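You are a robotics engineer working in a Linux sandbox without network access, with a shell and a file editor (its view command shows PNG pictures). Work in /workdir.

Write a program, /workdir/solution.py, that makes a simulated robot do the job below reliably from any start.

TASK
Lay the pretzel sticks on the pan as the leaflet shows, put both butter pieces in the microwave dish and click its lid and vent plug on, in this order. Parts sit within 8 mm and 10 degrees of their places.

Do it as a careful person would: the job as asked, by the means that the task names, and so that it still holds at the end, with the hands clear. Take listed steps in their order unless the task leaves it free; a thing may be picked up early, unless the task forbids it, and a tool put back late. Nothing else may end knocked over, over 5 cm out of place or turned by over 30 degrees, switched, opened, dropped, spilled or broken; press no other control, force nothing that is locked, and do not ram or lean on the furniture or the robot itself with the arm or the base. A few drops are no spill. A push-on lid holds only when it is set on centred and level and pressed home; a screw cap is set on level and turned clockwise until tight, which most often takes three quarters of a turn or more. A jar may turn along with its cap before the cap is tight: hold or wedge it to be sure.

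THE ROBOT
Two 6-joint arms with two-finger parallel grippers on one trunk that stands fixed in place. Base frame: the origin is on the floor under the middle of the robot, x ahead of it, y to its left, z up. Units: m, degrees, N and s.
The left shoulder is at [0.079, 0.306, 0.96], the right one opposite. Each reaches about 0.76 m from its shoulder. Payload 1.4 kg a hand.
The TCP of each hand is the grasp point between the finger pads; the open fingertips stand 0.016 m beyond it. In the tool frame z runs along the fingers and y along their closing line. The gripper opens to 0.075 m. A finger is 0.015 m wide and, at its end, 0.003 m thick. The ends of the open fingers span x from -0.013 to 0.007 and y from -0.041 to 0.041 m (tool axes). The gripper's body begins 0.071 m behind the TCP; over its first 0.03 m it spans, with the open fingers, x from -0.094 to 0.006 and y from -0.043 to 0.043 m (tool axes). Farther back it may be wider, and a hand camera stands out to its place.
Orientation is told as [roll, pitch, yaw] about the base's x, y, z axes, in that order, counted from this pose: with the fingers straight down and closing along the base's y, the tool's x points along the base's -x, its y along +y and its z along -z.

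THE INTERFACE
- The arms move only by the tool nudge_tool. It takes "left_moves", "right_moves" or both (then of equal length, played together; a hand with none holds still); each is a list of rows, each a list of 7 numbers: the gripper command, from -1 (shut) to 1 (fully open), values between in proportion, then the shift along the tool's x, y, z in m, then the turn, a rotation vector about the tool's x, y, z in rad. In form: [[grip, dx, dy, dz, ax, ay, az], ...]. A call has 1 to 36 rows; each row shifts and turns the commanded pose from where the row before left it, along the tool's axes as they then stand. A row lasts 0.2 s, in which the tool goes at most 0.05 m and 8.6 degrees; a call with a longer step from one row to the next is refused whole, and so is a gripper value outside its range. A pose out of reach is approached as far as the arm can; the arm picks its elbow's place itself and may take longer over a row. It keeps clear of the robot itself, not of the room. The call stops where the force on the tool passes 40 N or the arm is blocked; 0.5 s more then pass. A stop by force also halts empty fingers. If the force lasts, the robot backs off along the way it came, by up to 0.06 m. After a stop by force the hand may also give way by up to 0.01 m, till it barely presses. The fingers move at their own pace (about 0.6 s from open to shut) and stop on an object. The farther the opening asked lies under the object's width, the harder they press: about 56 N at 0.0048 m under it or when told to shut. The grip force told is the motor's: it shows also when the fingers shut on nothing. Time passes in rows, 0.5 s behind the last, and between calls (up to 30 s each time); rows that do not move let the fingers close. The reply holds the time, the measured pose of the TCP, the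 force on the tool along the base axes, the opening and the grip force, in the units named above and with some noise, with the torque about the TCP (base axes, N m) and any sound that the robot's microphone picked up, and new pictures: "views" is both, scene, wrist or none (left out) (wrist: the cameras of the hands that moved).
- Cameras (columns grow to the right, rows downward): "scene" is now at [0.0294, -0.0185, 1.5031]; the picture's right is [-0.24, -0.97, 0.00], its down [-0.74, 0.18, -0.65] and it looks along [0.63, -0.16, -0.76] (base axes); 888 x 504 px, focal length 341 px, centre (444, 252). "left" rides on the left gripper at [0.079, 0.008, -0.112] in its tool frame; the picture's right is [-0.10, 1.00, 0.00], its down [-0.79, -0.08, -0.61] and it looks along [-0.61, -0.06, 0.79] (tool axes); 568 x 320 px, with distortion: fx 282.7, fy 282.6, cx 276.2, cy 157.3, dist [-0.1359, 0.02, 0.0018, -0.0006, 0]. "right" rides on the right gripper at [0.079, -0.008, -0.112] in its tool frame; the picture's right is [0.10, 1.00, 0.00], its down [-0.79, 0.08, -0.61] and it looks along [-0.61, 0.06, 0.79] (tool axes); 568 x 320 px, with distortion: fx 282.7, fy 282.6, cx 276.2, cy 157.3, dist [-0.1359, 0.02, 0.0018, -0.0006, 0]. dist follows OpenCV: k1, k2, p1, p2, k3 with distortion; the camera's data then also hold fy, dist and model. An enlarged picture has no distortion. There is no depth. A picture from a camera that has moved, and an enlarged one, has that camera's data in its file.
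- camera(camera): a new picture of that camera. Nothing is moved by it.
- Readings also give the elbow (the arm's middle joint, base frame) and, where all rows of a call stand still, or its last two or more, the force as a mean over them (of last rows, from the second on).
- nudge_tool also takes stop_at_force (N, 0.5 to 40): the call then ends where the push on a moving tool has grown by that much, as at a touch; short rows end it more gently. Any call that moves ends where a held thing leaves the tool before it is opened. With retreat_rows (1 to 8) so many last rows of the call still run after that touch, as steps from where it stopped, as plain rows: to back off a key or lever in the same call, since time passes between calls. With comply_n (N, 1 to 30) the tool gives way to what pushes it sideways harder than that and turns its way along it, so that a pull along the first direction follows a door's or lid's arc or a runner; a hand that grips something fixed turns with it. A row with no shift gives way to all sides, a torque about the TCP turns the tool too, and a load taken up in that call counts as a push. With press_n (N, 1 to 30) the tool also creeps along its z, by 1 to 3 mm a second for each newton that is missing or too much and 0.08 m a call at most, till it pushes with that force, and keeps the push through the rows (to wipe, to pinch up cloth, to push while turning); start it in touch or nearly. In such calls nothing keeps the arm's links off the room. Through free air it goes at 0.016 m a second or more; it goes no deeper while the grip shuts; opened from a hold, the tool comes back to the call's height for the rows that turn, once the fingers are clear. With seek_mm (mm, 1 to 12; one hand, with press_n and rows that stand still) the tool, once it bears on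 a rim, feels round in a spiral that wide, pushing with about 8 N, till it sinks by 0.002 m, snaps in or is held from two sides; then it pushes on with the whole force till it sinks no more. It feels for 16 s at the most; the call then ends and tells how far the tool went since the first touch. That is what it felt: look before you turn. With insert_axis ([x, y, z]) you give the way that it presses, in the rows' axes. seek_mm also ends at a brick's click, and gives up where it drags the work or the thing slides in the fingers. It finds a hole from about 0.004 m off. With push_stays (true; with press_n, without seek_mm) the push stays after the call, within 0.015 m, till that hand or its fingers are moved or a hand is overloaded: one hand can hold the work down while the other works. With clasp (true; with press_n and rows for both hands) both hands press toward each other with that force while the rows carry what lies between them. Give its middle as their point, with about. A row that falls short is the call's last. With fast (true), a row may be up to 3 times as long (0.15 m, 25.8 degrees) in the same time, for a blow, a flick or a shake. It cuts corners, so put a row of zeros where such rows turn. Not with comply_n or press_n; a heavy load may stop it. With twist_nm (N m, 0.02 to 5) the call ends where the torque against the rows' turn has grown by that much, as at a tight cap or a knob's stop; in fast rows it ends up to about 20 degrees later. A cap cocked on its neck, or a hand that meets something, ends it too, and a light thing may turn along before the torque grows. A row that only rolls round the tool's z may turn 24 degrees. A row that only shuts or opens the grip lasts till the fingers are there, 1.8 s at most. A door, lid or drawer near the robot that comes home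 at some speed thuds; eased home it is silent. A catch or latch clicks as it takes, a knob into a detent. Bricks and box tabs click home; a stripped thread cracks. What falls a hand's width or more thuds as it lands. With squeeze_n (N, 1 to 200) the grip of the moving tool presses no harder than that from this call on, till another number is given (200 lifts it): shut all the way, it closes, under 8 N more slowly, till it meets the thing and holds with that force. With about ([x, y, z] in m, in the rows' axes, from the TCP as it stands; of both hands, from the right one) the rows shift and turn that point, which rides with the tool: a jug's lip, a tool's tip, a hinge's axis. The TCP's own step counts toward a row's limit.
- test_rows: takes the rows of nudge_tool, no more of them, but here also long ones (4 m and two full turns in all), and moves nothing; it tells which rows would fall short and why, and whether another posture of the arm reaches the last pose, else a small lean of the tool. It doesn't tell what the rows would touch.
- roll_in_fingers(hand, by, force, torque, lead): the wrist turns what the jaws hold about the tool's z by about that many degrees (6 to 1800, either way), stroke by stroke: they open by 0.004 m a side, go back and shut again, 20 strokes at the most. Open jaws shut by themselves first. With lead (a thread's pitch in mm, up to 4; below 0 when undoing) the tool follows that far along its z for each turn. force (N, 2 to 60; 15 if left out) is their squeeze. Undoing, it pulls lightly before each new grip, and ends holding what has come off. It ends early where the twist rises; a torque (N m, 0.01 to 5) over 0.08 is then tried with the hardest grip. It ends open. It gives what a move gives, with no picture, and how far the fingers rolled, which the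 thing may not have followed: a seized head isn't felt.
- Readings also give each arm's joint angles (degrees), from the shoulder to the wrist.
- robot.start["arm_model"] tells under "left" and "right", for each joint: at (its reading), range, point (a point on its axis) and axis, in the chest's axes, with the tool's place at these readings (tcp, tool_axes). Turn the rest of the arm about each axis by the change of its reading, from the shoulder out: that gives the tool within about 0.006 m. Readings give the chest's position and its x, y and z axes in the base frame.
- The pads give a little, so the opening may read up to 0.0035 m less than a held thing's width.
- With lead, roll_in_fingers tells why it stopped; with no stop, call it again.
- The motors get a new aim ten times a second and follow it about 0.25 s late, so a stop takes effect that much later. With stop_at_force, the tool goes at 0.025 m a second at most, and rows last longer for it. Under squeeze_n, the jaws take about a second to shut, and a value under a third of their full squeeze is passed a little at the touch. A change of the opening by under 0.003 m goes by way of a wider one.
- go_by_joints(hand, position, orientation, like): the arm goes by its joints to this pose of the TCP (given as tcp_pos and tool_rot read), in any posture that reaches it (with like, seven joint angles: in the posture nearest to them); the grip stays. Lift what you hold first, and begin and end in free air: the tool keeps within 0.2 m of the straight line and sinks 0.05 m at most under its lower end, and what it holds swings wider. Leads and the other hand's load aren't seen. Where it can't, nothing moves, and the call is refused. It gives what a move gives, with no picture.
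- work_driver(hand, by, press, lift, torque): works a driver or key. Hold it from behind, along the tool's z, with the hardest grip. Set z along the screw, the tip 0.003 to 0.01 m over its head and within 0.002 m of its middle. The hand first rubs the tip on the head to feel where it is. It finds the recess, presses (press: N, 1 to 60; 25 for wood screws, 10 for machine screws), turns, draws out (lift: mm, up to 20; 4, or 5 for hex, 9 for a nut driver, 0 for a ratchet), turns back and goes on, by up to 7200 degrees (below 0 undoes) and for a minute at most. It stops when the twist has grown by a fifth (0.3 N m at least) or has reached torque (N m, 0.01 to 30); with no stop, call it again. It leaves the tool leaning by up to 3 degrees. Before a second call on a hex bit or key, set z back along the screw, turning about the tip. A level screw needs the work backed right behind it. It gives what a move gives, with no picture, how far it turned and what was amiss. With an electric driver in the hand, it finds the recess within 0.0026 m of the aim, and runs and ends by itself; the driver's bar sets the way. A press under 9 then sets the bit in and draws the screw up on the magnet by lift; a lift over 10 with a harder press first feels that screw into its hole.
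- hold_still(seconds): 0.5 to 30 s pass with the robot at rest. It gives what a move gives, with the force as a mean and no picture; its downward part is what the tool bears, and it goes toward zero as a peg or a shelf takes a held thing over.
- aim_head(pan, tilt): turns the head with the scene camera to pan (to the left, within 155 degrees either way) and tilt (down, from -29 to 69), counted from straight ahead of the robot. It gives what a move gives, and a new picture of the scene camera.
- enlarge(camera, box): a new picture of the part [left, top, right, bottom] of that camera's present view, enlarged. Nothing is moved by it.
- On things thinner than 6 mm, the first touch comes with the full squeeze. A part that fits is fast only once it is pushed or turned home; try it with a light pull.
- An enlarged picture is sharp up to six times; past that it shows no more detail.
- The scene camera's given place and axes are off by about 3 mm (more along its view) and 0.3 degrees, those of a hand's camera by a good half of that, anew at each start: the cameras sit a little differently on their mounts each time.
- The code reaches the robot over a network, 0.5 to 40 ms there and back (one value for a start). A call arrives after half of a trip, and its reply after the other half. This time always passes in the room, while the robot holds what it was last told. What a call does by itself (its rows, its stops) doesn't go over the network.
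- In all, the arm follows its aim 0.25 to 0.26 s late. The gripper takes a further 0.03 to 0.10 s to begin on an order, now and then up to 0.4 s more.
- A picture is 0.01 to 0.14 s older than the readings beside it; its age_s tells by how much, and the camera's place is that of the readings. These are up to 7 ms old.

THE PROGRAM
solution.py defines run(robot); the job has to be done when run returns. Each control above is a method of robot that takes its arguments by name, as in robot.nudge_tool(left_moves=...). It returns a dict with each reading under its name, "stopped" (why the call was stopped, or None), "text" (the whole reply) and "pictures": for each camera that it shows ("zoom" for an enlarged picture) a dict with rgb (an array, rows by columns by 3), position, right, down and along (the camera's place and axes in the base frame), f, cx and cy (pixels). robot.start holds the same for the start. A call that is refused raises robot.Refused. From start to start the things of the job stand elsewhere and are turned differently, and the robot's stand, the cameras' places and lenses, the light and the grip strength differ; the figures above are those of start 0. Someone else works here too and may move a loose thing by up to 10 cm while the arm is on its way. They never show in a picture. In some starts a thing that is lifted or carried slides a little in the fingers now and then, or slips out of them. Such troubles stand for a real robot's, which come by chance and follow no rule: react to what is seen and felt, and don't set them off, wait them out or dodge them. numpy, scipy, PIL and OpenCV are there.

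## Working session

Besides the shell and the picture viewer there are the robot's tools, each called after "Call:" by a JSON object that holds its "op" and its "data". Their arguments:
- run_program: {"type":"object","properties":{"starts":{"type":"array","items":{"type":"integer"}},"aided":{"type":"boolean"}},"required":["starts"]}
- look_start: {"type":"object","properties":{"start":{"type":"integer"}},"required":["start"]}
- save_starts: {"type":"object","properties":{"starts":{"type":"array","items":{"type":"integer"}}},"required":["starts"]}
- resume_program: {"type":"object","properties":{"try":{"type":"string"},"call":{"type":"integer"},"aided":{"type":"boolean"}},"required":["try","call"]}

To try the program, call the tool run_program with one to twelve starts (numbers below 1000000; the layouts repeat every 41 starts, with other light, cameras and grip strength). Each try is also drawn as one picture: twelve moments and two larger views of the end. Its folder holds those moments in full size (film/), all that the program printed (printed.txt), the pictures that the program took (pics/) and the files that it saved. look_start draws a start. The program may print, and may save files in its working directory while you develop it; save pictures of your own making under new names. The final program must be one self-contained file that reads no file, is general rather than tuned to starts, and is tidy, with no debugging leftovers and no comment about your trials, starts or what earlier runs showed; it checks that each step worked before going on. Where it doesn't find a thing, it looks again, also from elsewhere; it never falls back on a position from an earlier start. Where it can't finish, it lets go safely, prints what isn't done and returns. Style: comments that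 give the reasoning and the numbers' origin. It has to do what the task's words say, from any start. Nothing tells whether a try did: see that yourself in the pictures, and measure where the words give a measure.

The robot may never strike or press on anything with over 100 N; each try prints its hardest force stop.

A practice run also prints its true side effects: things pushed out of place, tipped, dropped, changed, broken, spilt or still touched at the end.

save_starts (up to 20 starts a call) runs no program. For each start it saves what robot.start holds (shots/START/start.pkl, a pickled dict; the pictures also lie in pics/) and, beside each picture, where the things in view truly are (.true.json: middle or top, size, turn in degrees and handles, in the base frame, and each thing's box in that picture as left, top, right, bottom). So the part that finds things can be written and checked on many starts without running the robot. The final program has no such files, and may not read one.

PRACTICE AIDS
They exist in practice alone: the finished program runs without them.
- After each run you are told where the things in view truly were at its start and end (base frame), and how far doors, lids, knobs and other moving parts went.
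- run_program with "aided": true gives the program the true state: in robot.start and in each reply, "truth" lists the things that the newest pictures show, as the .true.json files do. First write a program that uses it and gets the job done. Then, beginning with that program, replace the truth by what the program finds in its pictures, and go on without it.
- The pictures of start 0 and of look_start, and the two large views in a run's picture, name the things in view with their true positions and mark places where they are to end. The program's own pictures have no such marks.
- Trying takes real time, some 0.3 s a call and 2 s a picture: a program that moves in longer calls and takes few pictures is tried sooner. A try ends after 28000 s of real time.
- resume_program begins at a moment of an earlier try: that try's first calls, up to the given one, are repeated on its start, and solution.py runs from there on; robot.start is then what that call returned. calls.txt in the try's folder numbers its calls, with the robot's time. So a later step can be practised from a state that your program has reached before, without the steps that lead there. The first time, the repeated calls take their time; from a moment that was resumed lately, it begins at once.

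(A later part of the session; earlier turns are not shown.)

```bash
cd /workdir && cat src/40_arm.py src/70_job.py
```

```text
# ---------------------------------------------------------------------------------------------
# The arms
# ---------------------------------------------------------------------------------------------

FINGERS_DOWN = np.diag([-1.0, 1.0, -1.0])
FULL_GAP = 0.075

# robot.start["arm_model"], turned to the posture SQUARE (upper arm upright, forearm level,
# fingers down) and told from the first joint's axis at shoulder height.
SQUARE = np.array([0, 0, 90, 90, 90, 0]) * DEG
PIVOTS = np.array([(0, 0, 0), (0.02, 0, 0), (0.02, 0, 0.264), (0.265, 0, 0.324), (0.265, 0, 0.25), (0.265, 0, 0.25)])
SQUARE_TOOL = frame((0.221, 0, 0.0837), FINGERS_DOWN)
WRIST = apply(inv(SQUARE_TOOL), PIVOTS[4])              # where the last two axes meet, tool frame
UPPER_ARM, FOREARM, WRIST_DROP = norm(np.diff(PIVOTS[1:5], axis=0), axis=1)
ELBOW_STRAIGHT = math.atan2(0.06, 0.245)                # the forearm is cranked
JOINT_RANGE = np.array([(-148, 173), (-88, 118), (2, 175), (-88, 88), (2, 178), (-118, 118)]) * DEG

STIFFNESS = np.array([80, 80, 80, 10, 10, 10])          # N m per rad that a joint trails its command
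FRICTION_LAG = np.array([0.18, 0.72, 0.3, 0.2, 0.22, 0.27]) * DEG   # how far it trails in free air

# The errors of an arm that are estimated, and their spread before anything is seen: 2 to 6
# degrees in all, mostly in the wrist.
OFFSET, PLAY, SAG, LOCAL, BASE, MOUNT = (slice(6 * k, 6 * k + 6) for k in range(6))
LOCAL_SPREAD = np.array([0.08, 0.1, 0.1, 0.15, 0.15, 0.15]) * DEG
ARM_SPREAD = np.r_[np.array([0.5, 1.0, 1.2, 2.5, 2.0, 2.0]) * DEG,      # the joints' zeros
                   np.array([0.05, 0.03, 0.03, 0.05, 0.06, 0.06]) * DEG,    # play, taken up by moving
                   np.array([0, 0.3, 0.3, 0.15, 0.1, 0]) * DEG,         # give under the hand's weight
                   LOCAL_SPREAD,                                        # the rest, valid near one posture
                   spread(4, 0.7),                                      # the arm's seat on the trunk
                   spread(1.8, 0.18)]                                   # the camera's seat on the hand
USUAL_PLAY = np.array([-0.13, -0.02, 0, -0.03, -0.07, 0]) * DEG


def tool_pose(position, pitch=0.0, yaw=0.0, roll=0.0):
    """A pose of the tool; with pitch above zero the fingers point away from the camera's side."""
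    return frame(position, turn((0, 0, yaw)) @ turn((0, -pitch, 0)) @ turn((roll, 0, 0)) @ FINGERS_DOWN)


def tool_angles(pose):
    """(pitch, yaw, roll) as tool_pose takes them."""
    m = pose[:3, :3] @ FINGERS_DOWN
    return np.array([math.asin(np.clip(m[2, 0], -1, 1)), math.atan2(m[1, 0], m[0, 0]), math.atan2(m[2, 1], m[2, 2])])


def between(start, goal, share):
    """A pose on the way.  Blending the angles keeps the yaw from swinging through the wrist's stop."""
    a, b = tool_angles(start), tool_angles(goal)
    return tool_pose(start[:3, 3] + share * (goal[:3, 3] - start[:3, 3]), *(a + share * (b - a)))


class Arm:
    """One arm with its camera.  `pose` is the tool's estimated true pose; all goals are true poses."""
    roughness = (0.15, 0.15, 0.05)

    def __init__(self, robot, world, name):
        self.robot, self.world, self.name = robot, world, name
        side = self.side = 1 if name == "left" else -1
        self.seat = frame((0.06, 0.3 * side, robot.start["chest position"][2]))
        self.axes = np.array([(0, 0, -side), (0, 1, 0), (0, 1, 0), (0, 1, 0), (side, 0, 0), (0, 0, side)], float)
        self.errors, self.cast = np.zeros(len(ARM_SPREAD)), np.zeros(2)
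        self.errors[PLAY] = USUAL_PLAY
        world.enter(self, ARM_SPREAD)
        self.play = np.zeros(6)                 # -1 to 1: which way each joint has last moved
        self.lag = np.array([-FRICTION_LAG, FRICTION_LAG])      # going down, going up; adapts
        self.joints, self.held, self.opening = None, None, FULL_GAP
        self.read(robot.start)
        self.command = self.reading
        self.mount = inv(self.reading) @ given_pose(robot.start["pictures"][name])
        # Beside the table's front, where the arm hides nothing of it from the head.
        self.park = tool_pose((0.2, 0.5 * side, 0.98), 10 * DEG, 25 * DEG * side)

    # Kinematics

    def chain(self, joints, seat):
        """Points on the joints' axes, the axes, and the tool's pose."""
        pose, points, axes = seat, [], []
        for pivot, axis, angle in zip(PIVOTS, self.axes, joints - SQUARE):
            points.append(apply(pose, pivot))
            axes.append(pose[:3, :3] @ axis)
            rotation = turn(axis * angle)
            pose = pose @ frame(pivot - rotation @ pivot, rotation)
        return np.array(points), np.array(axes), pose @ SQUARE_TOOL

    @staticmethod
    def jacobian(points, axes, tool):
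        return np.vstack([np.cross(axes, tool[:3, 3] - points).T, axes.T])

    def posture(self, pose):
        """The true joint angles for a pose, elbow up, or None if it is out of reach."""
        local = self.unseat @ pose
        x, y, z = apply(local, WRIST)
        azimuth = math.atan2(y, x)
        m = turn((0, 0, -azimuth)) @ local[:3, :3] @ FINGERS_DOWN
        nod, swing, spin = math.atan2(m[0, 2], m[2, 2]), math.asin(-m[1, 2]), math.atan2(m[1, 0], m[1, 1])
        out = math.hypot(x, y) + WRIST_DROP * math.sin(nod) - PIVOTS[1, 0]
        high = z + WRIST_DROP * math.cos(nod)
        cosine = (out ** 2 + high ** 2 - UPPER_ARM ** 2 - FOREARM ** 2) / (2 * UPPER_ARM * FOREARM)
        if abs(cosine) > math.cos(5 * DEG):
            return None
        bend = math.acos(cosine)
        shoulder = math.atan2(out, high) - math.atan2(FOREARM * math.sin(bend), UPPER_ARM + FOREARM * cosine)
        elbow = bend + ELBOW_STRAIGHT
        return np.array([-self.side * azimuth, shoulder, elbow, nod - shoulder - elbow + math.pi,
                         math.pi / 2 + self.side * swing, self.side * spin])

    def solve(self, pose, margin=1.5 * DEG):
        """The joint readings at which the tool truly has this pose, or None."""
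        posture = self.posture(pose)
        if posture is None:
            return None
        joints = posture - self.bias
        inside = np.all((joints > JOINT_RANGE[:, 0] + margin) & (joints < JOINT_RANGE[:, 1] - margin))
        return joints if inside else None

    def spare_reach(self, pose):
        """How much farther the arm could stretch at this pose; 0 if a joint would be near its stop."""
        joints = self.solve(pose, 4 * DEG)
        if joints is None:
            return 0.0
        return (UPPER_ARM + FOREARM) * (1 - math.cos((joints[2] + self.bias[2] - ELBOW_STRAIGHT) / 2))

    # The estimate of the true pose

    def read(self, reply):
        """Take in a reply.  Joint angles come in steps of 0.1 degree; the finer TCP refines them."""
        roll, pitch, yaw = np.array(reply[self.name + "_tool_rot"]) * DEG
        self.reading = tool_pose(reply[self.name + "_tcp_pos"], -pitch, yaw, roll)
        self.gap = reply[self.name + "_finger_gap"]
        self.force = np.array(reply[self.name + "_contact_force"])
        joints = np.delete(reply[self.name + "_joint angles"], 2) * DEG     # the third is a dummy
        points, axes, tool = self.chain(joints, self.seat)
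        deviations = spread(0.15, 0.06)
        slope = self.jacobian(points, axes, tool) / deviations[:, None]
        joints += np.linalg.solve(slope.T @ slope + np.eye(6) / (0.04 * DEG) ** 2,
                                  slope.T @ (twist_to(self.reading, tool) / deviations))
        if self.joints is not None:
            keep = math.exp(-norm(joints - self.joints) / (25 * DEG))
            self.errors[LOCAL] *= keep
            self.world.fade(self.world.slots[self][LOCAL], keep, LOCAL_SPREAD)
        self.joints = joints
        self.correct(0)

    def correct(self, change):
        errors = self.errors = self.errors + change
        seat = twisted(self.seat, errors[BASE])
        points, axes, tool = self.chain(self.joints + errors[OFFSET], seat)
        # The hand's weight bends the long links in step with its lever, and tips the light wrist
        # joints to one end of their play.
        arms = np.cross(axes, apply(tool, (-0.035, 0, -0.135)) - points) @ -UP
        self.load = np.r_[arms[:3] / 0.5, np.tanh(arms[3:] / 0.004)]
        self.bias = errors[OFFSET] + errors[PLAY] * self.play + errors[SAG] * self.load + errors[LOCAL]
        points, axes, self.pose = self.chain(self.joints + self.bias, seat)
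        self.slope, self.unseat = self.jacobian(points, axes, self.pose), inv(seat)

    def effect_on_tool(self, point):
        """How the errors move a point that rides with the tool."""
        slope = lever(point - self.pose[:3, 3]) @ self.slope
        return np.hstack([slope, slope * self.play, slope * self.load, slope,
                          lever(point - self.seat[:3, 3]), np.zeros((6, 6))])

    def effect_on_view(self, view, point):
        effect = self.effect_on_tool(point)
        effect[:, MOUNT] = lever(point - view.eye) @ axes_of(self.pose)
        return effect

    # The camera

    def eye(self, given):
        return self.pose @ twisted(self.mount, self.errors[MOUNT])

    def blinds(self):
        """Corners of the convex pieces of the gripper that stand in the camera's view."""
        pieces = [[(x, y, -0.056) for x in (-0.09, -0.03, 0.012) for y in (-0.06, 0, 0.06)]]
        for s, k in itertools.product((-1, 1), range(len(FINGER) - 1)):
            pieces.append([(x, s * (self.gap / 2 + y), z) for z, slant, thickness in FINGER[k:k + 2]
                           for x in (slant, FINGER_BACK) for y in (0, thickness)])
        pieces.append([(0.012, y, z) for y in (-0.07, 0, 0.07) for z in (-0.06, -0.1)])
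        return [apply(self.pose, piece) for piece in pieces]

    def look(self):
        return View(self.robot.camera(camera=self.name)["pictures"][self.name], self)

    def look_closely(self, wide, point, half_width):
        """An enlarged view round a point, `half_width` pixels of the wide view to each side."""
        size = np.array(wide.rgb.shape[1::-1])
        half = size * half_width / size[0]
        middle = np.clip(wide.project(point), half, size - half)
        box = [int(value) for value in (*middle - half, *middle + half)]
        return View(self.robot.enlarge(camera=self.name, box=box)["pictures"]["zoom"], self)

    # Moving

    def send(self, commands, **options):
        """Play commanded poses (as the motors read them), one a row.  Returns the reply's text."""
        grip, rows, last, text = 2 * self.opening / FULL_GAP - 1, [], self.command, ""
        for command in commands:
            twist = twist_to(inv(last) @ command, np.eye(4))
            parts = max(1, math.ceil(max(norm(twist[:3]) / 0.049, norm(twist[3:]) / (8.5 * DEG))))
            for part in range(parts):
                shift = turn(-twist[3:] * part / parts) @ twist[:3] / parts
                rows.append([float(value) for value in (grip, *shift, *twist[3:] / parts)])
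            last = command
        for first in range(0, len(rows), 36):
            reply = self.robot.nudge_tool(**{self.name + "_moves": rows[first:first + 36]}, **options)
            self.read(reply)
            text += reply["text"]
            if reply["stopped"] or "out of reach" in reply["text"]:
                self.command = self.reading         # the robot has reset its command, too
                raise Setback(f"the {self.name} arm {reply['stopped'] or 'fell short'}")
        self.command = last
        return text

    def follow(self, poses, push=0.0, still=0.06 * DEG, **options):
        """Go through true poses, a row each, bearing down with a force that grows to `push`.

        Friction makes each joint trail its command by a nearly constant angle, so the command
        leads by that much in the way that the joint is going.  The lead is learnt as we go.
        """
        commands, last, before = [], self.joints, self.joints
        lift = self.slope[2] / STIFFNESS            # the lead that makes the tool pull up with 1 N
        weight = self.held.weight if self.held else 0
        way, run = np.zeros(6), np.zeros(6)
        for number, pose in enumerate(poses, 1):
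            joints = self.solve(pose)
            if joints is None:
                raise Setback(f"the {self.name} arm can't reach that far")
            step = joints - last
            run = np.where(step * run < -1e-9, step, run + step)    # travel since the last reversal
            way = np.where(np.abs(run) > still, np.sign(run), 0)
            lead = np.where(way > 0, self.lag[1], np.where(way < 0, self.lag[0], self.lag.mean(0)))
            aim = joints + lead + lift * (weight - push * number / len(poses))
            commands.append(self.chain(aim, self.seat)[2])
            last = joints
        text = self.send(commands + commands[-1:], **options)
        short = last - self.joints
        if not push:
            for row, sign in enumerate((-1, 1)):
                learnt = self.lag[row] + 0.5 * short * (way == sign)
                self.lag[row] = np.clip(learnt, sign * FRICTION_LAG - 0.7 * DEG, sign * FRICTION_LAG + 0.7 * DEG)
        moved = np.where(np.abs(run) > 0.6 * DEG, run, self.joints - before)
        self.play = np.clip(self.play + moved / (0.15 * DEG), -1, 1)
        self.correct(0)
        return text

    @staticmethod
    def route(corners, step):
        """Straight legs through these poses, at most `step` a row (turns count at 0.3 m of lever), easing in and out."""
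        lengths = [max(norm(b[:3, 3] - a[:3, 3]), 0.3 * norm(tool_angles(b) - tool_angles(a)), 1e-9)
                   for a, b in zip(corners, corners[1:])]
        shares = np.linspace(0, 1, 1 + math.ceil(1.35 * sum(lengths) / step))[1:]
        eased = (0.3 * shares + 0.7 * shares ** 2 * (3 - 2 * shares)) * sum(lengths)
        legs = np.minimum(np.interp(eased, np.cumsum([0] + lengths), range(len(corners))), len(lengths) - 1e-9)
        return [between(corners[int(leg)], corners[int(leg) + 1], leg % 1) for leg in legs]

    def move(self, goal, step=0.012, **options):
        return self.follow(self.route([self.pose, goal], step), **options)

    def miss(self, goal):
        """How far the tool is off: sideways, or half as much as in height, or 1 mm a degree."""
        off = twist_to(goal, self.pose)
        return max(norm(off[:2]), abs(off[2]) / 1.5, norm(off[3:]) / DEG * MM)

    def settle(self, goal, tolerance, tries=6):
        """The joints stick and slip in steps worth about 1 mm, so aim again until it is near enough."""
        for _ in range(tries):
            if self.miss(goal) < tolerance:
                break
            self.move(goal, 0.006)
        return self.miss(goal) < tolerance

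    def grip(self, opening, **options):
        self.opening = opening
        self.send([self.command] * 2, **options)
# ---------------------------------------------------------------------------------------------
# The job
# ---------------------------------------------------------------------------------------------

HOVER = 0.026                       # this far over a grip, the fingertips clear every part's top
IN_PLACE = (0.0065, 7 * DEG)        # the task's 8 mm and 10 degrees, less the error of measuring


class Job:
    def __init__(self, robot):
        self.robot, self.world = robot, World()
        self.head = Head(robot, self.world)
        self.arms = [Arm(robot, self.world, name) for name in ("left", "right")]
        self.clicked = set()

    # Looking and travelling

    def travel(self, arm, goal):
        arm.follow(arm.route(Planner(self.world, arm.held).way(arm, goal), 0.03 if arm.held else 0.045))

    def park(self, arm):
        if norm(twist_to(arm.park, arm.pose)[:3]) > 0.04:
            self.travel(arm, arm.park)

    def look(self, arm, *needed):
        """Learn from all that the hand's camera shows; the needed things must be among it."""
        view = arm.look()
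        near = [thing for thing in self.world.things if norm(thing.centre - view.eye) < 0.5]
        shown = [thing for thing in sorted(near, key=lambda thing: thing.roughness[1])
                 if self.world.observe(view, thing)]
        for thing in needed:
            if thing not in shown:
                raise Setback(f"the {thing.name} is not where it was expected")
        return view

    def calibrate(self, arm):
        """Learn the arm's errors by looking at the pan from postures that differ in every joint."""
        world, pan = self.world, self.world.one(Pan)
        planner, towards = Planner(world), pan.centre - arm.seat[:3, 3]
        azimuth = math.atan2(towards[1], towards[0])
        fingers = Fingers(np.eye(4))
        fingers.holder = arm
        world.enter(fingers, spread(0.2, 0.1))
        for number, (pitch, yaw, roll, height) in enumerate(((12, 0, 0, 0.13), (15, 40, 12, 0.11), (28, 5, -15, 0.08),
                                                             (12, -40, -8, 0.15), (-10, -10, 12, 0.11))):
            pose = tool_pose((0, 0, TABLE + height), pitch * DEG, azimuth / 2 + yaw * DEG, roll * DEG)
            pose[:2, 3] = (pan.centre + 0.07 * pose[:3, 0])[:2]
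            for _ in range(15):     # draw back towards the shoulder until it is easy to reach
                if arm.spare_reach(pose) > 0.01 and planner.hand_gaps(arm, pose, arm.gap).min() > 0.025:
                    break
                pose[:2, 3] -= 0.02 * unit(towards[:2])
            else:
                continue
            self.travel(arm, pose)
            if number == 0:
                view = arm.look()
                pixels = view.project(apply(pan.pose, sole(0.14, 0.08, 0.01)))[None]
                chroma = tones(view.sample(view.rgb, pixels)[view.sample(view.free, pixels) > 0.5])[:, 1:]
                arm.cast = np.quantile(chroma, 0.35, axis=0)
            world.observe(self.look(arm), fingers)
        world.forget(fingers)
        self.park(arm)

    # Taking and leaving

    def berth(self, arm, part, place, grasp, taking):
        berth = Planner(self.world, part).berth(arm, place, grasp, taking)
        if not berth:
            raise Setback(f"there is no room for the fingers round the {part.name}")
        return berth

    def take(self, plan):
        arm, part = plan.arm, plan.part
        berth = self.berth(arm, part, part.place, plan.grasp, True)

        def goal():
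            return raised(part.place @ berth.turn @ plan.grasp, berth.lift)

        arm.opening = FULL_GAP
        self.travel(arm, Planner(self.world).viewpoint(arm, goal()))
        self.look(arm, part)
        berth = self.berth(arm, part, part.place, plan.grasp, True)
        arm.opening = berth.opening
        arm.move(backed(goal(), HOVER), 0.02)
        self.look(arm, part)
        arm.settle(backed(goal(), HOVER - 0.003), 0.0015, 3)
        arm.move(goal(), 0.008)
        arm.settle(goal(), 0.0015, 2)
        if arm.miss(goal()) > 0.004:
            raise Setback(f"the fingers didn't get down round the {part.name}")
        arm.grip(0, squeeze_n=part.squeeze)
        if abs(arm.gap - part.width) > 0.006:
            arm.grip(berth.opening)
            raise Setback(f"the fingers missed the {part.name}")
        # The pads square and centre the part; along them it stays where it was.
        ideal = inv(plan.grasp)
        off = twist_to(inv(arm.pose) @ part.place @ berth.turn, ideal)
        part.pose, part.holder, arm.held = twisted(ideal, off * (1, 0, 1, 0, 1, 0)), arm, part
        self.world.enter(part, spread((1, 0.5, 0.7), 1))
        arm.move(backed(arm.pose, HOVER))

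    def bring(self, plan):
        """Carry the held part to just over its spot.  Returns the tool's goal, as a function of the estimates."""
        arm, part = plan.arm, plan.part
        anchors = [plan.anchor] if plan.anchor else []

        def place():
            return plan.anchor.place @ plan.spot if plan.anchor else plan.spot

        def goal():
            return raised(place() @ berth.turn @ inv(part.pose), berth.lift)

        berth = self.berth(arm, part, place(), inv(part.pose), False)
        self.travel(arm, Planner(self.world, part).viewpoint(arm, goal()))
        self.look(arm, part, *anchors)
        berth = self.berth(arm, part, place(), inv(part.pose), False)
        arm.settle(raised(goal(), arm.pose[2, 3] - goal()[2, 3]), 0.004, 2)
        arm.move(raised(goal(), 0.016))
        self.look(arm)
        berth = self.berth(arm, part, place(), inv(part.pose), False)
        arm.settle(raised(goal(), 0.013), 0.001, 4)
        return goal

    def let_go(self, arm):
        part = arm.held
        arm.grip(part.width + 0.007)
        part.pose, part.holder, arm.held = part.place, None, None
        self.world.enter(part, spread(2, 2))

    def leave(self, plan):
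        arm = plan.arm
        goal = self.bring(plan)
        arm.move(goal(), 0.005)
        if isinstance(plan.part, (Lid, Plug)) and plan.anchor:
            self.look(arm)
            for push in (4, 8, 14, 20, 28):
                text = arm.follow([goal()] * 2, push=push)
                if "click" in text:
                    self.clicked.add(type(plan.part))
                    break
            self.look(arm)
            arm.follow([arm.pose])
        else:
            arm.settle(goal(), 0.0012, 2)
        self.let_go(arm)
        arm.move(backed(arm.pose, 0.04))
        self.look(arm)

    def transfer(self, parts, anchor, spot):
        planners = [Planner(self.world, part) for part in parts]
        plan = cheapest(planner.direct(self.arms, planner.part.place, anchor, spot) for planner in planners)
        for planner in planners:
            plan = plan or planner.relay(self.arms, anchor, spot)
        if not plan:
            raise Setback(f"no grip is found for the {parts[0].name}")
        self.take(plan)
        self.leave(plan)

    # The steps

    def undone(self):
        """The steps still to do, in order: (parts that may serve, anchor, spot)."""
        world, steps = self.world, []
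        pan, dish = world.one(Pan), world.one(Dish)

        def sits(part, anchor, spot):
            return np.all(np.less(part.charted.off(anchor.charted.pose @ spot), IN_PLACE))

        for kind in (SaltedStick, RyeStick):
            # From the right, so that sticks from the board aren't carried over those already laid.
            spots = sorted(map(Pan.flute, kind.flutes), key=lambda spot: (pan.pose @ spot)[1, 3])
            loose = [stick for stick in world.all(kind) if not any(sits(stick, pan, spot) for spot in spots)]
            steps += [(loose, pan, spot) for spot in spots if not any(sits(stick, pan, spot) for stick in world.all(kind))]
        for kind in (WholeButter, HalfButter):
            if not sits(world.one(kind), dish, kind.bay):
                steps.append((world.all(kind), dish, kind.bay))
        for kind, anchor in ((Lid, dish), (Plug, world.one(Lid))):
            if not sits(world.one(kind), anchor, kind.home):
                steps.append((world.all(kind), anchor, kind.home))
        return steps

    def prepare(self):
        for arm in self.arms:
            arm.move(arm.park, 0.045)
        self.head.aim(0, 58)
        survey(self.world, self.head)
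        for arm in self.arms:
            self.calibrate(arm)

    def recover(self):
        for arm in self.arms:
            if arm.held:
                self.let_go(arm)
            self.park(arm)

    def do(self):
        self.prepare()
        setbacks = 0
        for _ in range(16):
            try:
                survey(self.world, self.head)
                steps = self.undone()
                if not steps:
                    print("Done.")
                    return
                self.transfer(*steps[0])
            except Setback as setback:
                print("Setback:", setback)
                setbacks += 1
                if setbacks > 2:
                    return
            self.recover()


def run(robot):
    Job(robot).do()
```

```bash
cd /workdir && cat src/50_survey.py
```

```text
# ---------------------------------------------------------------------------------------------
# Finding the things with the head camera
# ---------------------------------------------------------------------------------------------

WOOD = (0.25, 0.41)                 # the table's colour
TABLE_DEPTH, TABLE_WIDTH = 0.47, 1.04   # of the part that this job uses, from the front left corner


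def blur(image, sigma):
    return cv2.GaussianBlur(np.asarray(image, np.float32), (0, 0), sigma)


def level_grid(xs, ys):
    return np.stack(np.meshgrid(xs, ys, [TABLE], indexing="ij"), -1)[:, :, 0]


def find_corner(view):
    """(x, y) of the table's front left corner: where the wood ends towards the robot and to the left."""
    xs, ys = np.arange(0.1, 0.9, 0.002), np.arange(-0.3, 0.9, 0.002)
    tone = tones(np.nan_to_num(view.sample(view.rgb, view.project(level_grid(xs, ys)))))
    wood = likeness(tone[..., 1:], WOOD, 0.15) > 0.5
    rows = np.flatnonzero(wood[:, ys < 0.3].mean(1) > 0.5)
    if not len(rows):
        raise Setback("the table is not to be seen")
    # The top's front face shows too, for about 1 cm; it is darker than the top.
    strip = slice(rows[0], rows[0] + 14)
    front = rows[0] + 2 + np.diff(np.median(tone[strip][:, ys < 0.3, 0], axis=1))[1:].argmax()
    columns = np.flatnonzero(wood[front:front + 30].mean(0) > 0.3)
    return np.array([xs[front], ys[columns[-1]]])


def ground_under(points, supports):
    """Height of the topmost solid at each point's x and y."""
    heights, middle = np.full(len(points), TABLE), points.mean(0)
    for box in supports:
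        if box.distance(middle) < 0.13:
            inside = box.distance(np.c_[points[:, :2], np.full(len(points), box.pose[2, 3])]) <= 0
            heights[inside] = np.maximum(heights[inside], box.top)
    return heights


def resting(kind, x, y, yaw, supports):
    """The pose in which a part comes to rest there: its sole on the lowest plane that clears the ground."""
    ground = ground_under(apply(flat(x, y, TABLE, yaw), kind.sole), supports)
    height, rise_x, rise_y = ground.max(), 0, 0
    if np.ptp(ground) > 0 and kind is not Plug:
        corners = np.array([(1, *corner, level) for level in np.unique(ground)
                            for corner in cv2.convexHull(np.float32(kind.sole[ground == level, :2]))[:, 0]])
        sideways = 0 if issubclass(kind, Stick) else 0.7
        height, rise_x, rise_y = linprog([1, 0, 0], A_ub=-corners[:, :3], b_ub=-corners[:, 3],
                                         bounds=[(0, 2), (-0.7, 0.7), (-sideways, sideways)]).x
    return flat(x, y, height + kind.foot, yaw) @ frame(rotation=turn(np.arctan((rise_y, -rise_x, 0))))


def plug_stance(view, plug, supports):
    """The best fit among the ways a plug can rest: on its stem, on its head, on both, or on its side."""
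    ground, fits = ground_under(plug.centre[None], supports)[0], []
    for tilt, height, turns in ((0, Plug.foot, 1), (180, HEAD_HALF, 1), (64, 0.0125, 8), (90, HEAD_RADIUS, 8)):
        for yaw in np.arange(turns) * 2 * math.pi / turns:
            pose = flat(*view.slide(plug.centre, ground + height), yaw) @ frame(rotation=turn((0, tilt * DEG, 0)))
            fits.append(Fit(view, plug, pose, np.diag(spread((2, 2, 0), (0, 0, 15 * (turns > 1))) ** 2)))
    # From above, standing and upturned look alike; standing is far likelier.
    return max(fits, key=lambda fit: fit.quality * (1.15 if fit is fits[0] else 1))


def specks(view):
    """Density of small dark spots: where brightness curves upward in every direction."""
    (xx, xy), (_, yy) = map(np.gradient, np.gradient(np.log(view.rgb.sum(2) + 24)))
    return blur((xx + yy) / 2 - np.hypot((xx - yy) / 2, xy) > 0.02, 3)


class Chart:
    """The table as from above: enlarged views, resampled on its plane."""
    step = 0.002

    def __init__(self, head, corner):
        self.head, self.corner = head, corner
        self.views = [head.zoom(apply(flat(*corner, TABLE), [(x, y, 0) for x in (-0.04, TABLE_DEPTH) for y in ys]))
                      for ys in ((0.04, -0.66), (-0.34, -TABLE_WIDTH))]
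        self.points = level_grid(corner[0] + np.arange(-0.04, TABLE_DEPTH, self.step),
                                 corner[1] + np.arange(-TABLE_WIDTH, 0.04, self.step))
        left, right = (view.sample(np.dstack([view.rgb, specks(view)]), view.project(self.points))
                       for view in self.views)
        layers = np.nan_to_num(np.where(np.isfinite(left), left, right))
        tone, self.specks = tones(layers[..., :3]), np.minimum(layers[..., 3] / 0.05, 1)
        # The wood is the measure of the camera's colour cast and of the uneven light.
        head.cast = np.median(tone[likeness(tone[..., 1:], WOOD, 0.08) > 0.5][:, 1:], axis=0) - WOOD
        self.chroma = blur(tone[..., 1:] - head.cast, 0.7)
        wood = likeness(self.chroma, WOOD, 0.04) + 1e-4
        self.light = tone[..., 0] - blur(tone[..., 0] * wood, 0.07 / self.step) / blur(wood, 0.07 / self.step)
        # Edges by their direction, as twice its angle, so that clutter averages out.
        slopes = np.gradient(tone * (1, 2, 2), axis=(0, 1))
        doubled = ((slopes[0] + 1j * slopes[1]) ** 2).sum(2)
        self.edges = np.complex64(doubled / (np.abs(doubled) + 0.05 ** 2))
        self.open = np.ones(wood.shape, np.float32)     # where no part has been found yet
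        self.leaflets = self.find_leaflets()
        self.bare = self.open.copy()                    # where nothing at all has

    def find_leaflets(self):
        """Boxes for the cards that stand at the back, leaning away by 15 degrees or more."""
        paper = (likeness(self.chroma, (0.01, 0.03), 0.07) > 0.5) & (self.points[..., 0] > self.corner[0] + 0.3)
        boxes = []
        for outline in cv2.findContours(np.uint8(paper), cv2.RETR_EXTERNAL, cv2.CHAIN_APPROX_NONE)[0]:
            hull = cv2.convexHull(outline)
            if cv2.contourArea(hull) * self.step ** 2 < 0.01 or hull[..., 1].max() < len(paper) - 9:
                continue
            cv2.fillConvexPoly(self.open, hull, 0)
            corners = [self.points[row, column] for column, row in cv2.approxPolyDP(hull, 3, True)[:, 0]]
            sides = [(a, b) for a, b in zip(corners, np.roll(corners, 1, 0)) if abs(a[1] - b[1]) > 0.12]
            if sides:
                a, b = sorted(min(sides, key=lambda side: side[0][0] + side[1][0]), key=lambda end: end[1])
                foot = flat(*(a + b) / 2, math.atan2(a[0] - b[0], b[1] - a[1]))
                card = Box.between((0, -norm(b - a) / 2, 0), (0.1, norm(b - a) / 2, 0.28))
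                boxes.append(card.at(foot @ frame(rotation=turn((0, 15 * DEG, 0)))))
        return boxes

    def view_of(self, point):
        return self.views[int(point[1] < self.corner[1] - TABLE_WIDTH / 2)]

    def cells(self, points):
        """Where points show on the chart, as (column, row)."""
        return (self.views[0].slide(points, TABLE) - self.points[0, 0])[:, 1::-1] / self.step

    def surface(self, kind):
        """How much each cell looks like the kind's surface, 0 to 1."""
        own = likeness(self.chroma, kind.colour, kind.tint)
        if kind in (Plug, ButterBoard, SaltedStick):
            own *= np.clip(self.light / 0.3, 0, 1)      # brighter than the wood, unlike the pan
        if kind is RyeStick:
            own *= self.specks                          # its colour is nearly the wood's
        if kind is ButterBoard:
            own = np.maximum(own, 0.7 * likeness(self.chroma, Butter.colour, Butter.tint))
        if kind is Plug:                                # even on white, it stands out from its shadow
            disc = cv2.getStructuringElement(cv2.MORPH_ELLIPSE, (15, 15))
            own *= np.minimum(cv2.morphologyEx(blur(self.light, 0.7), cv2.MORPH_TOPHAT, disc) / 0.12, 1)
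        return own if issubclass(kind, Part) else own * self.bare

    def leads(self, kind, surface):
        """Likely places of the kind's top face, by its surface and outline: (score, point on the table, yaw)."""
        half_x, half_y, radius, height = kind.face
        above = self.views[0].eye[2] - TABLE
        step = self.step * (above - kind.foot - height) / above
        size = [fft.next_fast_len(n + int(half_x / step)) for n in surface.shape]
        reach = int(math.hypot(half_x, half_y) / step) + 4
        ticks = np.arange(-reach, reach + 1) * step
        plane = level_grid(ticks, ticks)
        spectra = fft.fft2(self.edges, size), fft.fft2(surface * self.open, size)
        # Parts lie any way round; the pan, dish and boards stand roughly along the table.
        turns = (0, math.pi) if issubclass(kind, Part) else (60 * DEG, 120 * DEG)
        yaws, scores = np.arange(*turns, 0.008 / half_x) if half_x > radius else [0.0], []
        for yaw in yaws:
            distance = Box(flat(0, 0, 0, yaw), (half_x - radius, half_y - radius, 9), radius).distance(plane)
            slopes = np.gradient(distance / step)
            ring, inside = np.exp(-0.5 * (distance / 0.002) ** 2), distance < -0.002
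            kernels = ring * (slopes[0] - 1j * slopes[1]) ** 2 / ring.sum(), inside / inside.sum()
            outline, filled = (fft.ifft2(spectrum * fft.fft2(np.complex64(kernel), size)).real
                               for spectrum, kernel in zip(spectra, kernels))
            scores.append(np.roll(outline * filled, (-reach, -reach), (0, 1))[:surface.shape[0], :surface.shape[1]])
        best, which = np.max(scores, 0), np.argmax(scores, 0)
        peaks = np.argwhere(best == cv2.dilate(best, np.ones((9, 9))))
        peaks = sorted(map(tuple, peaks), key=lambda peak: -best[peak])[:3 + 2 * kind.count]
        return [(best[peak], self.points[peak], yaws[which[peak]]) for peak in peaks if best[peak] > best.max() / 4]

    def lay(self, kind, point, height, yaw, supports):
        """The resting pose in which the point at that height over the thing's origin shows at `point`."""
        view = self.view_of(point)
        if not issubclass(kind, Part):
            return flat(*view.slide(point, TABLE + height)[:2], TABLE, yaw)
        # Most likely it lies on the table, a board or the floor of the pan or dish ...
        floors, z = [box for box in supports if min(box.half[:2]) > 0.015 and box.top < TABLE + 0.015], TABLE
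        for _ in range(3):
            pose = resting(kind, *view.slide(point, z + height)[:2], yaw, floors)
            z = pose[2, 3]
        core = apply(pose, sole(kind.face[0] - 0.005, kind.face[1] - 0.005, -kind.foot / 2))
        if np.all(ground_under(core, supports) < core[:, 2]):
            return pose
        # ... but if something is in its way there, it lies on that: go down the line of sight.
        z = TABLE + 0.1
        while True:
            pose = resting(kind, *view.slide(point, z + height)[:2], yaw, supports)
            if pose[2, 3] > z - 0.0005:
                return pose
            z = max(pose[2, 3], z - 0.008)

    def claim(self, thing):
        """Keep later finds from making use of what this thing explains."""
        view = self.view_of(thing.centre)
        cells = self.cells(apply(thing.pose, thing.edges(apply(inv(thing.pose), view.eye))[:, :3]))
        hull, line = cv2.convexHull(np.int32(np.round(cells))), np.zeros(self.open.shape, np.uint8)
        cv2.fillConvexPoly(self.open if isinstance(thing, Part) else self.bare, hull, 0)
        if isinstance(thing, ButterBoard):              # its white corners would pass for the plug
            self.edges[cv2.polylines(line, [hull], True, 1, 3) > 0] = 0

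    def share(self, thing, surface):
        """How much of the thing's top looks like it and isn't claimed by another."""
        half_x, half_y, _, height = thing.face
        top = Box(flat(*thing.centre + height * UP, yaw_of(thing.pose)), (half_x - 0.005, half_y - 0.006, 0)).grid(half_y / 3)
        return np.nan_to_num(View.sample(surface * self.open, self.cells(top)[None])).mean()

    def find(self, kind, others):
        """The things of one kind; `others` are those found before, on which they may lie."""
        supports = [box for other in others if not isinstance(other, (Stick, Butter)) for box in other.boxes()]
        supports.append(furniture(self.corner)[1])
        surface, guesses, found = self.surface(kind), [], []
        for score, point, yaw in self.leads(kind, surface):
            thing = kind(self.lay(kind, point, kind.face[3], yaw, supports))
            for _ in range(2):
                fit = Fit(self.view_of(point), thing, thing.pose, np.diag(spread((3, 3, 0), (0, 0, 3)) ** 2))
                thing.pose = self.lay(kind, fit.pose[:3, 3], 0, yaw_of(fit.pose), supports)
            if kind is Plug and fit.quality < 0.6:
                fit = plug_stance(self.view_of(point), thing, supports)
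                thing.pose = fit.pose
            guesses.append((math.sqrt(score) * fit.quality, thing))
            thing.dbg = score, fit.quality
        while guesses and len(found) < kind.count:
            score, thing = max(guesses, key=lambda guess: guess[0] * self.share(guess[1], surface))
            thing.score = (score * self.share(thing, surface), *thing.dbg)
            if score * self.share(thing, surface) < 0.03:   # true finds score 0.07 to 0.8
                break
            guesses.remove((score, thing))
            found.append(thing)
            self.claim(thing)
        self.rest = max([(q * self.share(t, surface), *t.dbg) for q, t in guesses if all(t.off(f.pose)[0] > 0.004 for f in found)] + [(0, 0, 0)])
        return found

    def divider_shows(self, pose):
        """How much brighter than its surroundings the place of the dish's white divider is."""
        before, on, after = (View.sample(self.light, self.cells(apply(pose, sole(0, 0.01, 0.008) + (DIVIDER + x, 0, 0)))[None]).mean()
                             for x in (-0.008, 0, 0.008))
        return on - max(before, after)


def survey(world, head):
    """Find everything anew.  What hasn't moved keeps the finer estimate that the hands' cameras gave it."""
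    head.wide.refresh()
    world.corner = find_corner(head.wide)
    chart = Chart(head, world.corner)
    world.fixed = furniture(world.corner) + chart.leaflets
    covered = [thing for lid in world.all(Lid) for thing in world.all((Dish, Butter))
               if ground_under(thing.centre[None], lid.boxes())[0] > TABLE + DISH_RIM]
    found = []
    for kind in (Pan, DoughBoard, Dish, ButterBoard, Lid, WholeButter, HalfButter, SaltedStick, RyeStick, Plug):
        hidden = [thing for thing in covered if isinstance(thing, kind)]
        for thing in hidden:
            chart.claim(thing)
            found.append(thing)
        for thing in [] if hidden else chart.find(kind, found):
            twin = thing.pose @ flat(0, 0, 0, math.pi)
            if kind is Dish and chart.divider_shows(twin) > chart.divider_shows(thing.pose):
                thing.pose = twin
            same = [old for old in world.all(kind) if np.all(np.less(old.off(thing.pose), (0.006, 6 * DEG)))]
            found.append(same[0] if same else thing)
            found[-1].charted = thing
    for thing in world.things:
        if thing not in found:
            world.forget(thing)
    world.things = found
    for thing in found:
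        if thing not in world.slots:
            # Its height and tilt are sure, unless it lies at the edge of something.
            supports = [box for other in found if other is not thing for box in other.boxes()]
            around = apply(thing.pose, sole(thing.face[0], thing.face[1] - 0.005, 0))
            unsure = isinstance(thing, Part) and np.ptp(ground_under(around, supports)) > 0
            world.enter(thing, spread((8, 8, 2), (3, 3, 5)) if unsure else spread((8, 8, 0.3), (0.2, 0.2, 5)))
            world.observe(chart.view_of(thing.centre), thing, 0.1)
```

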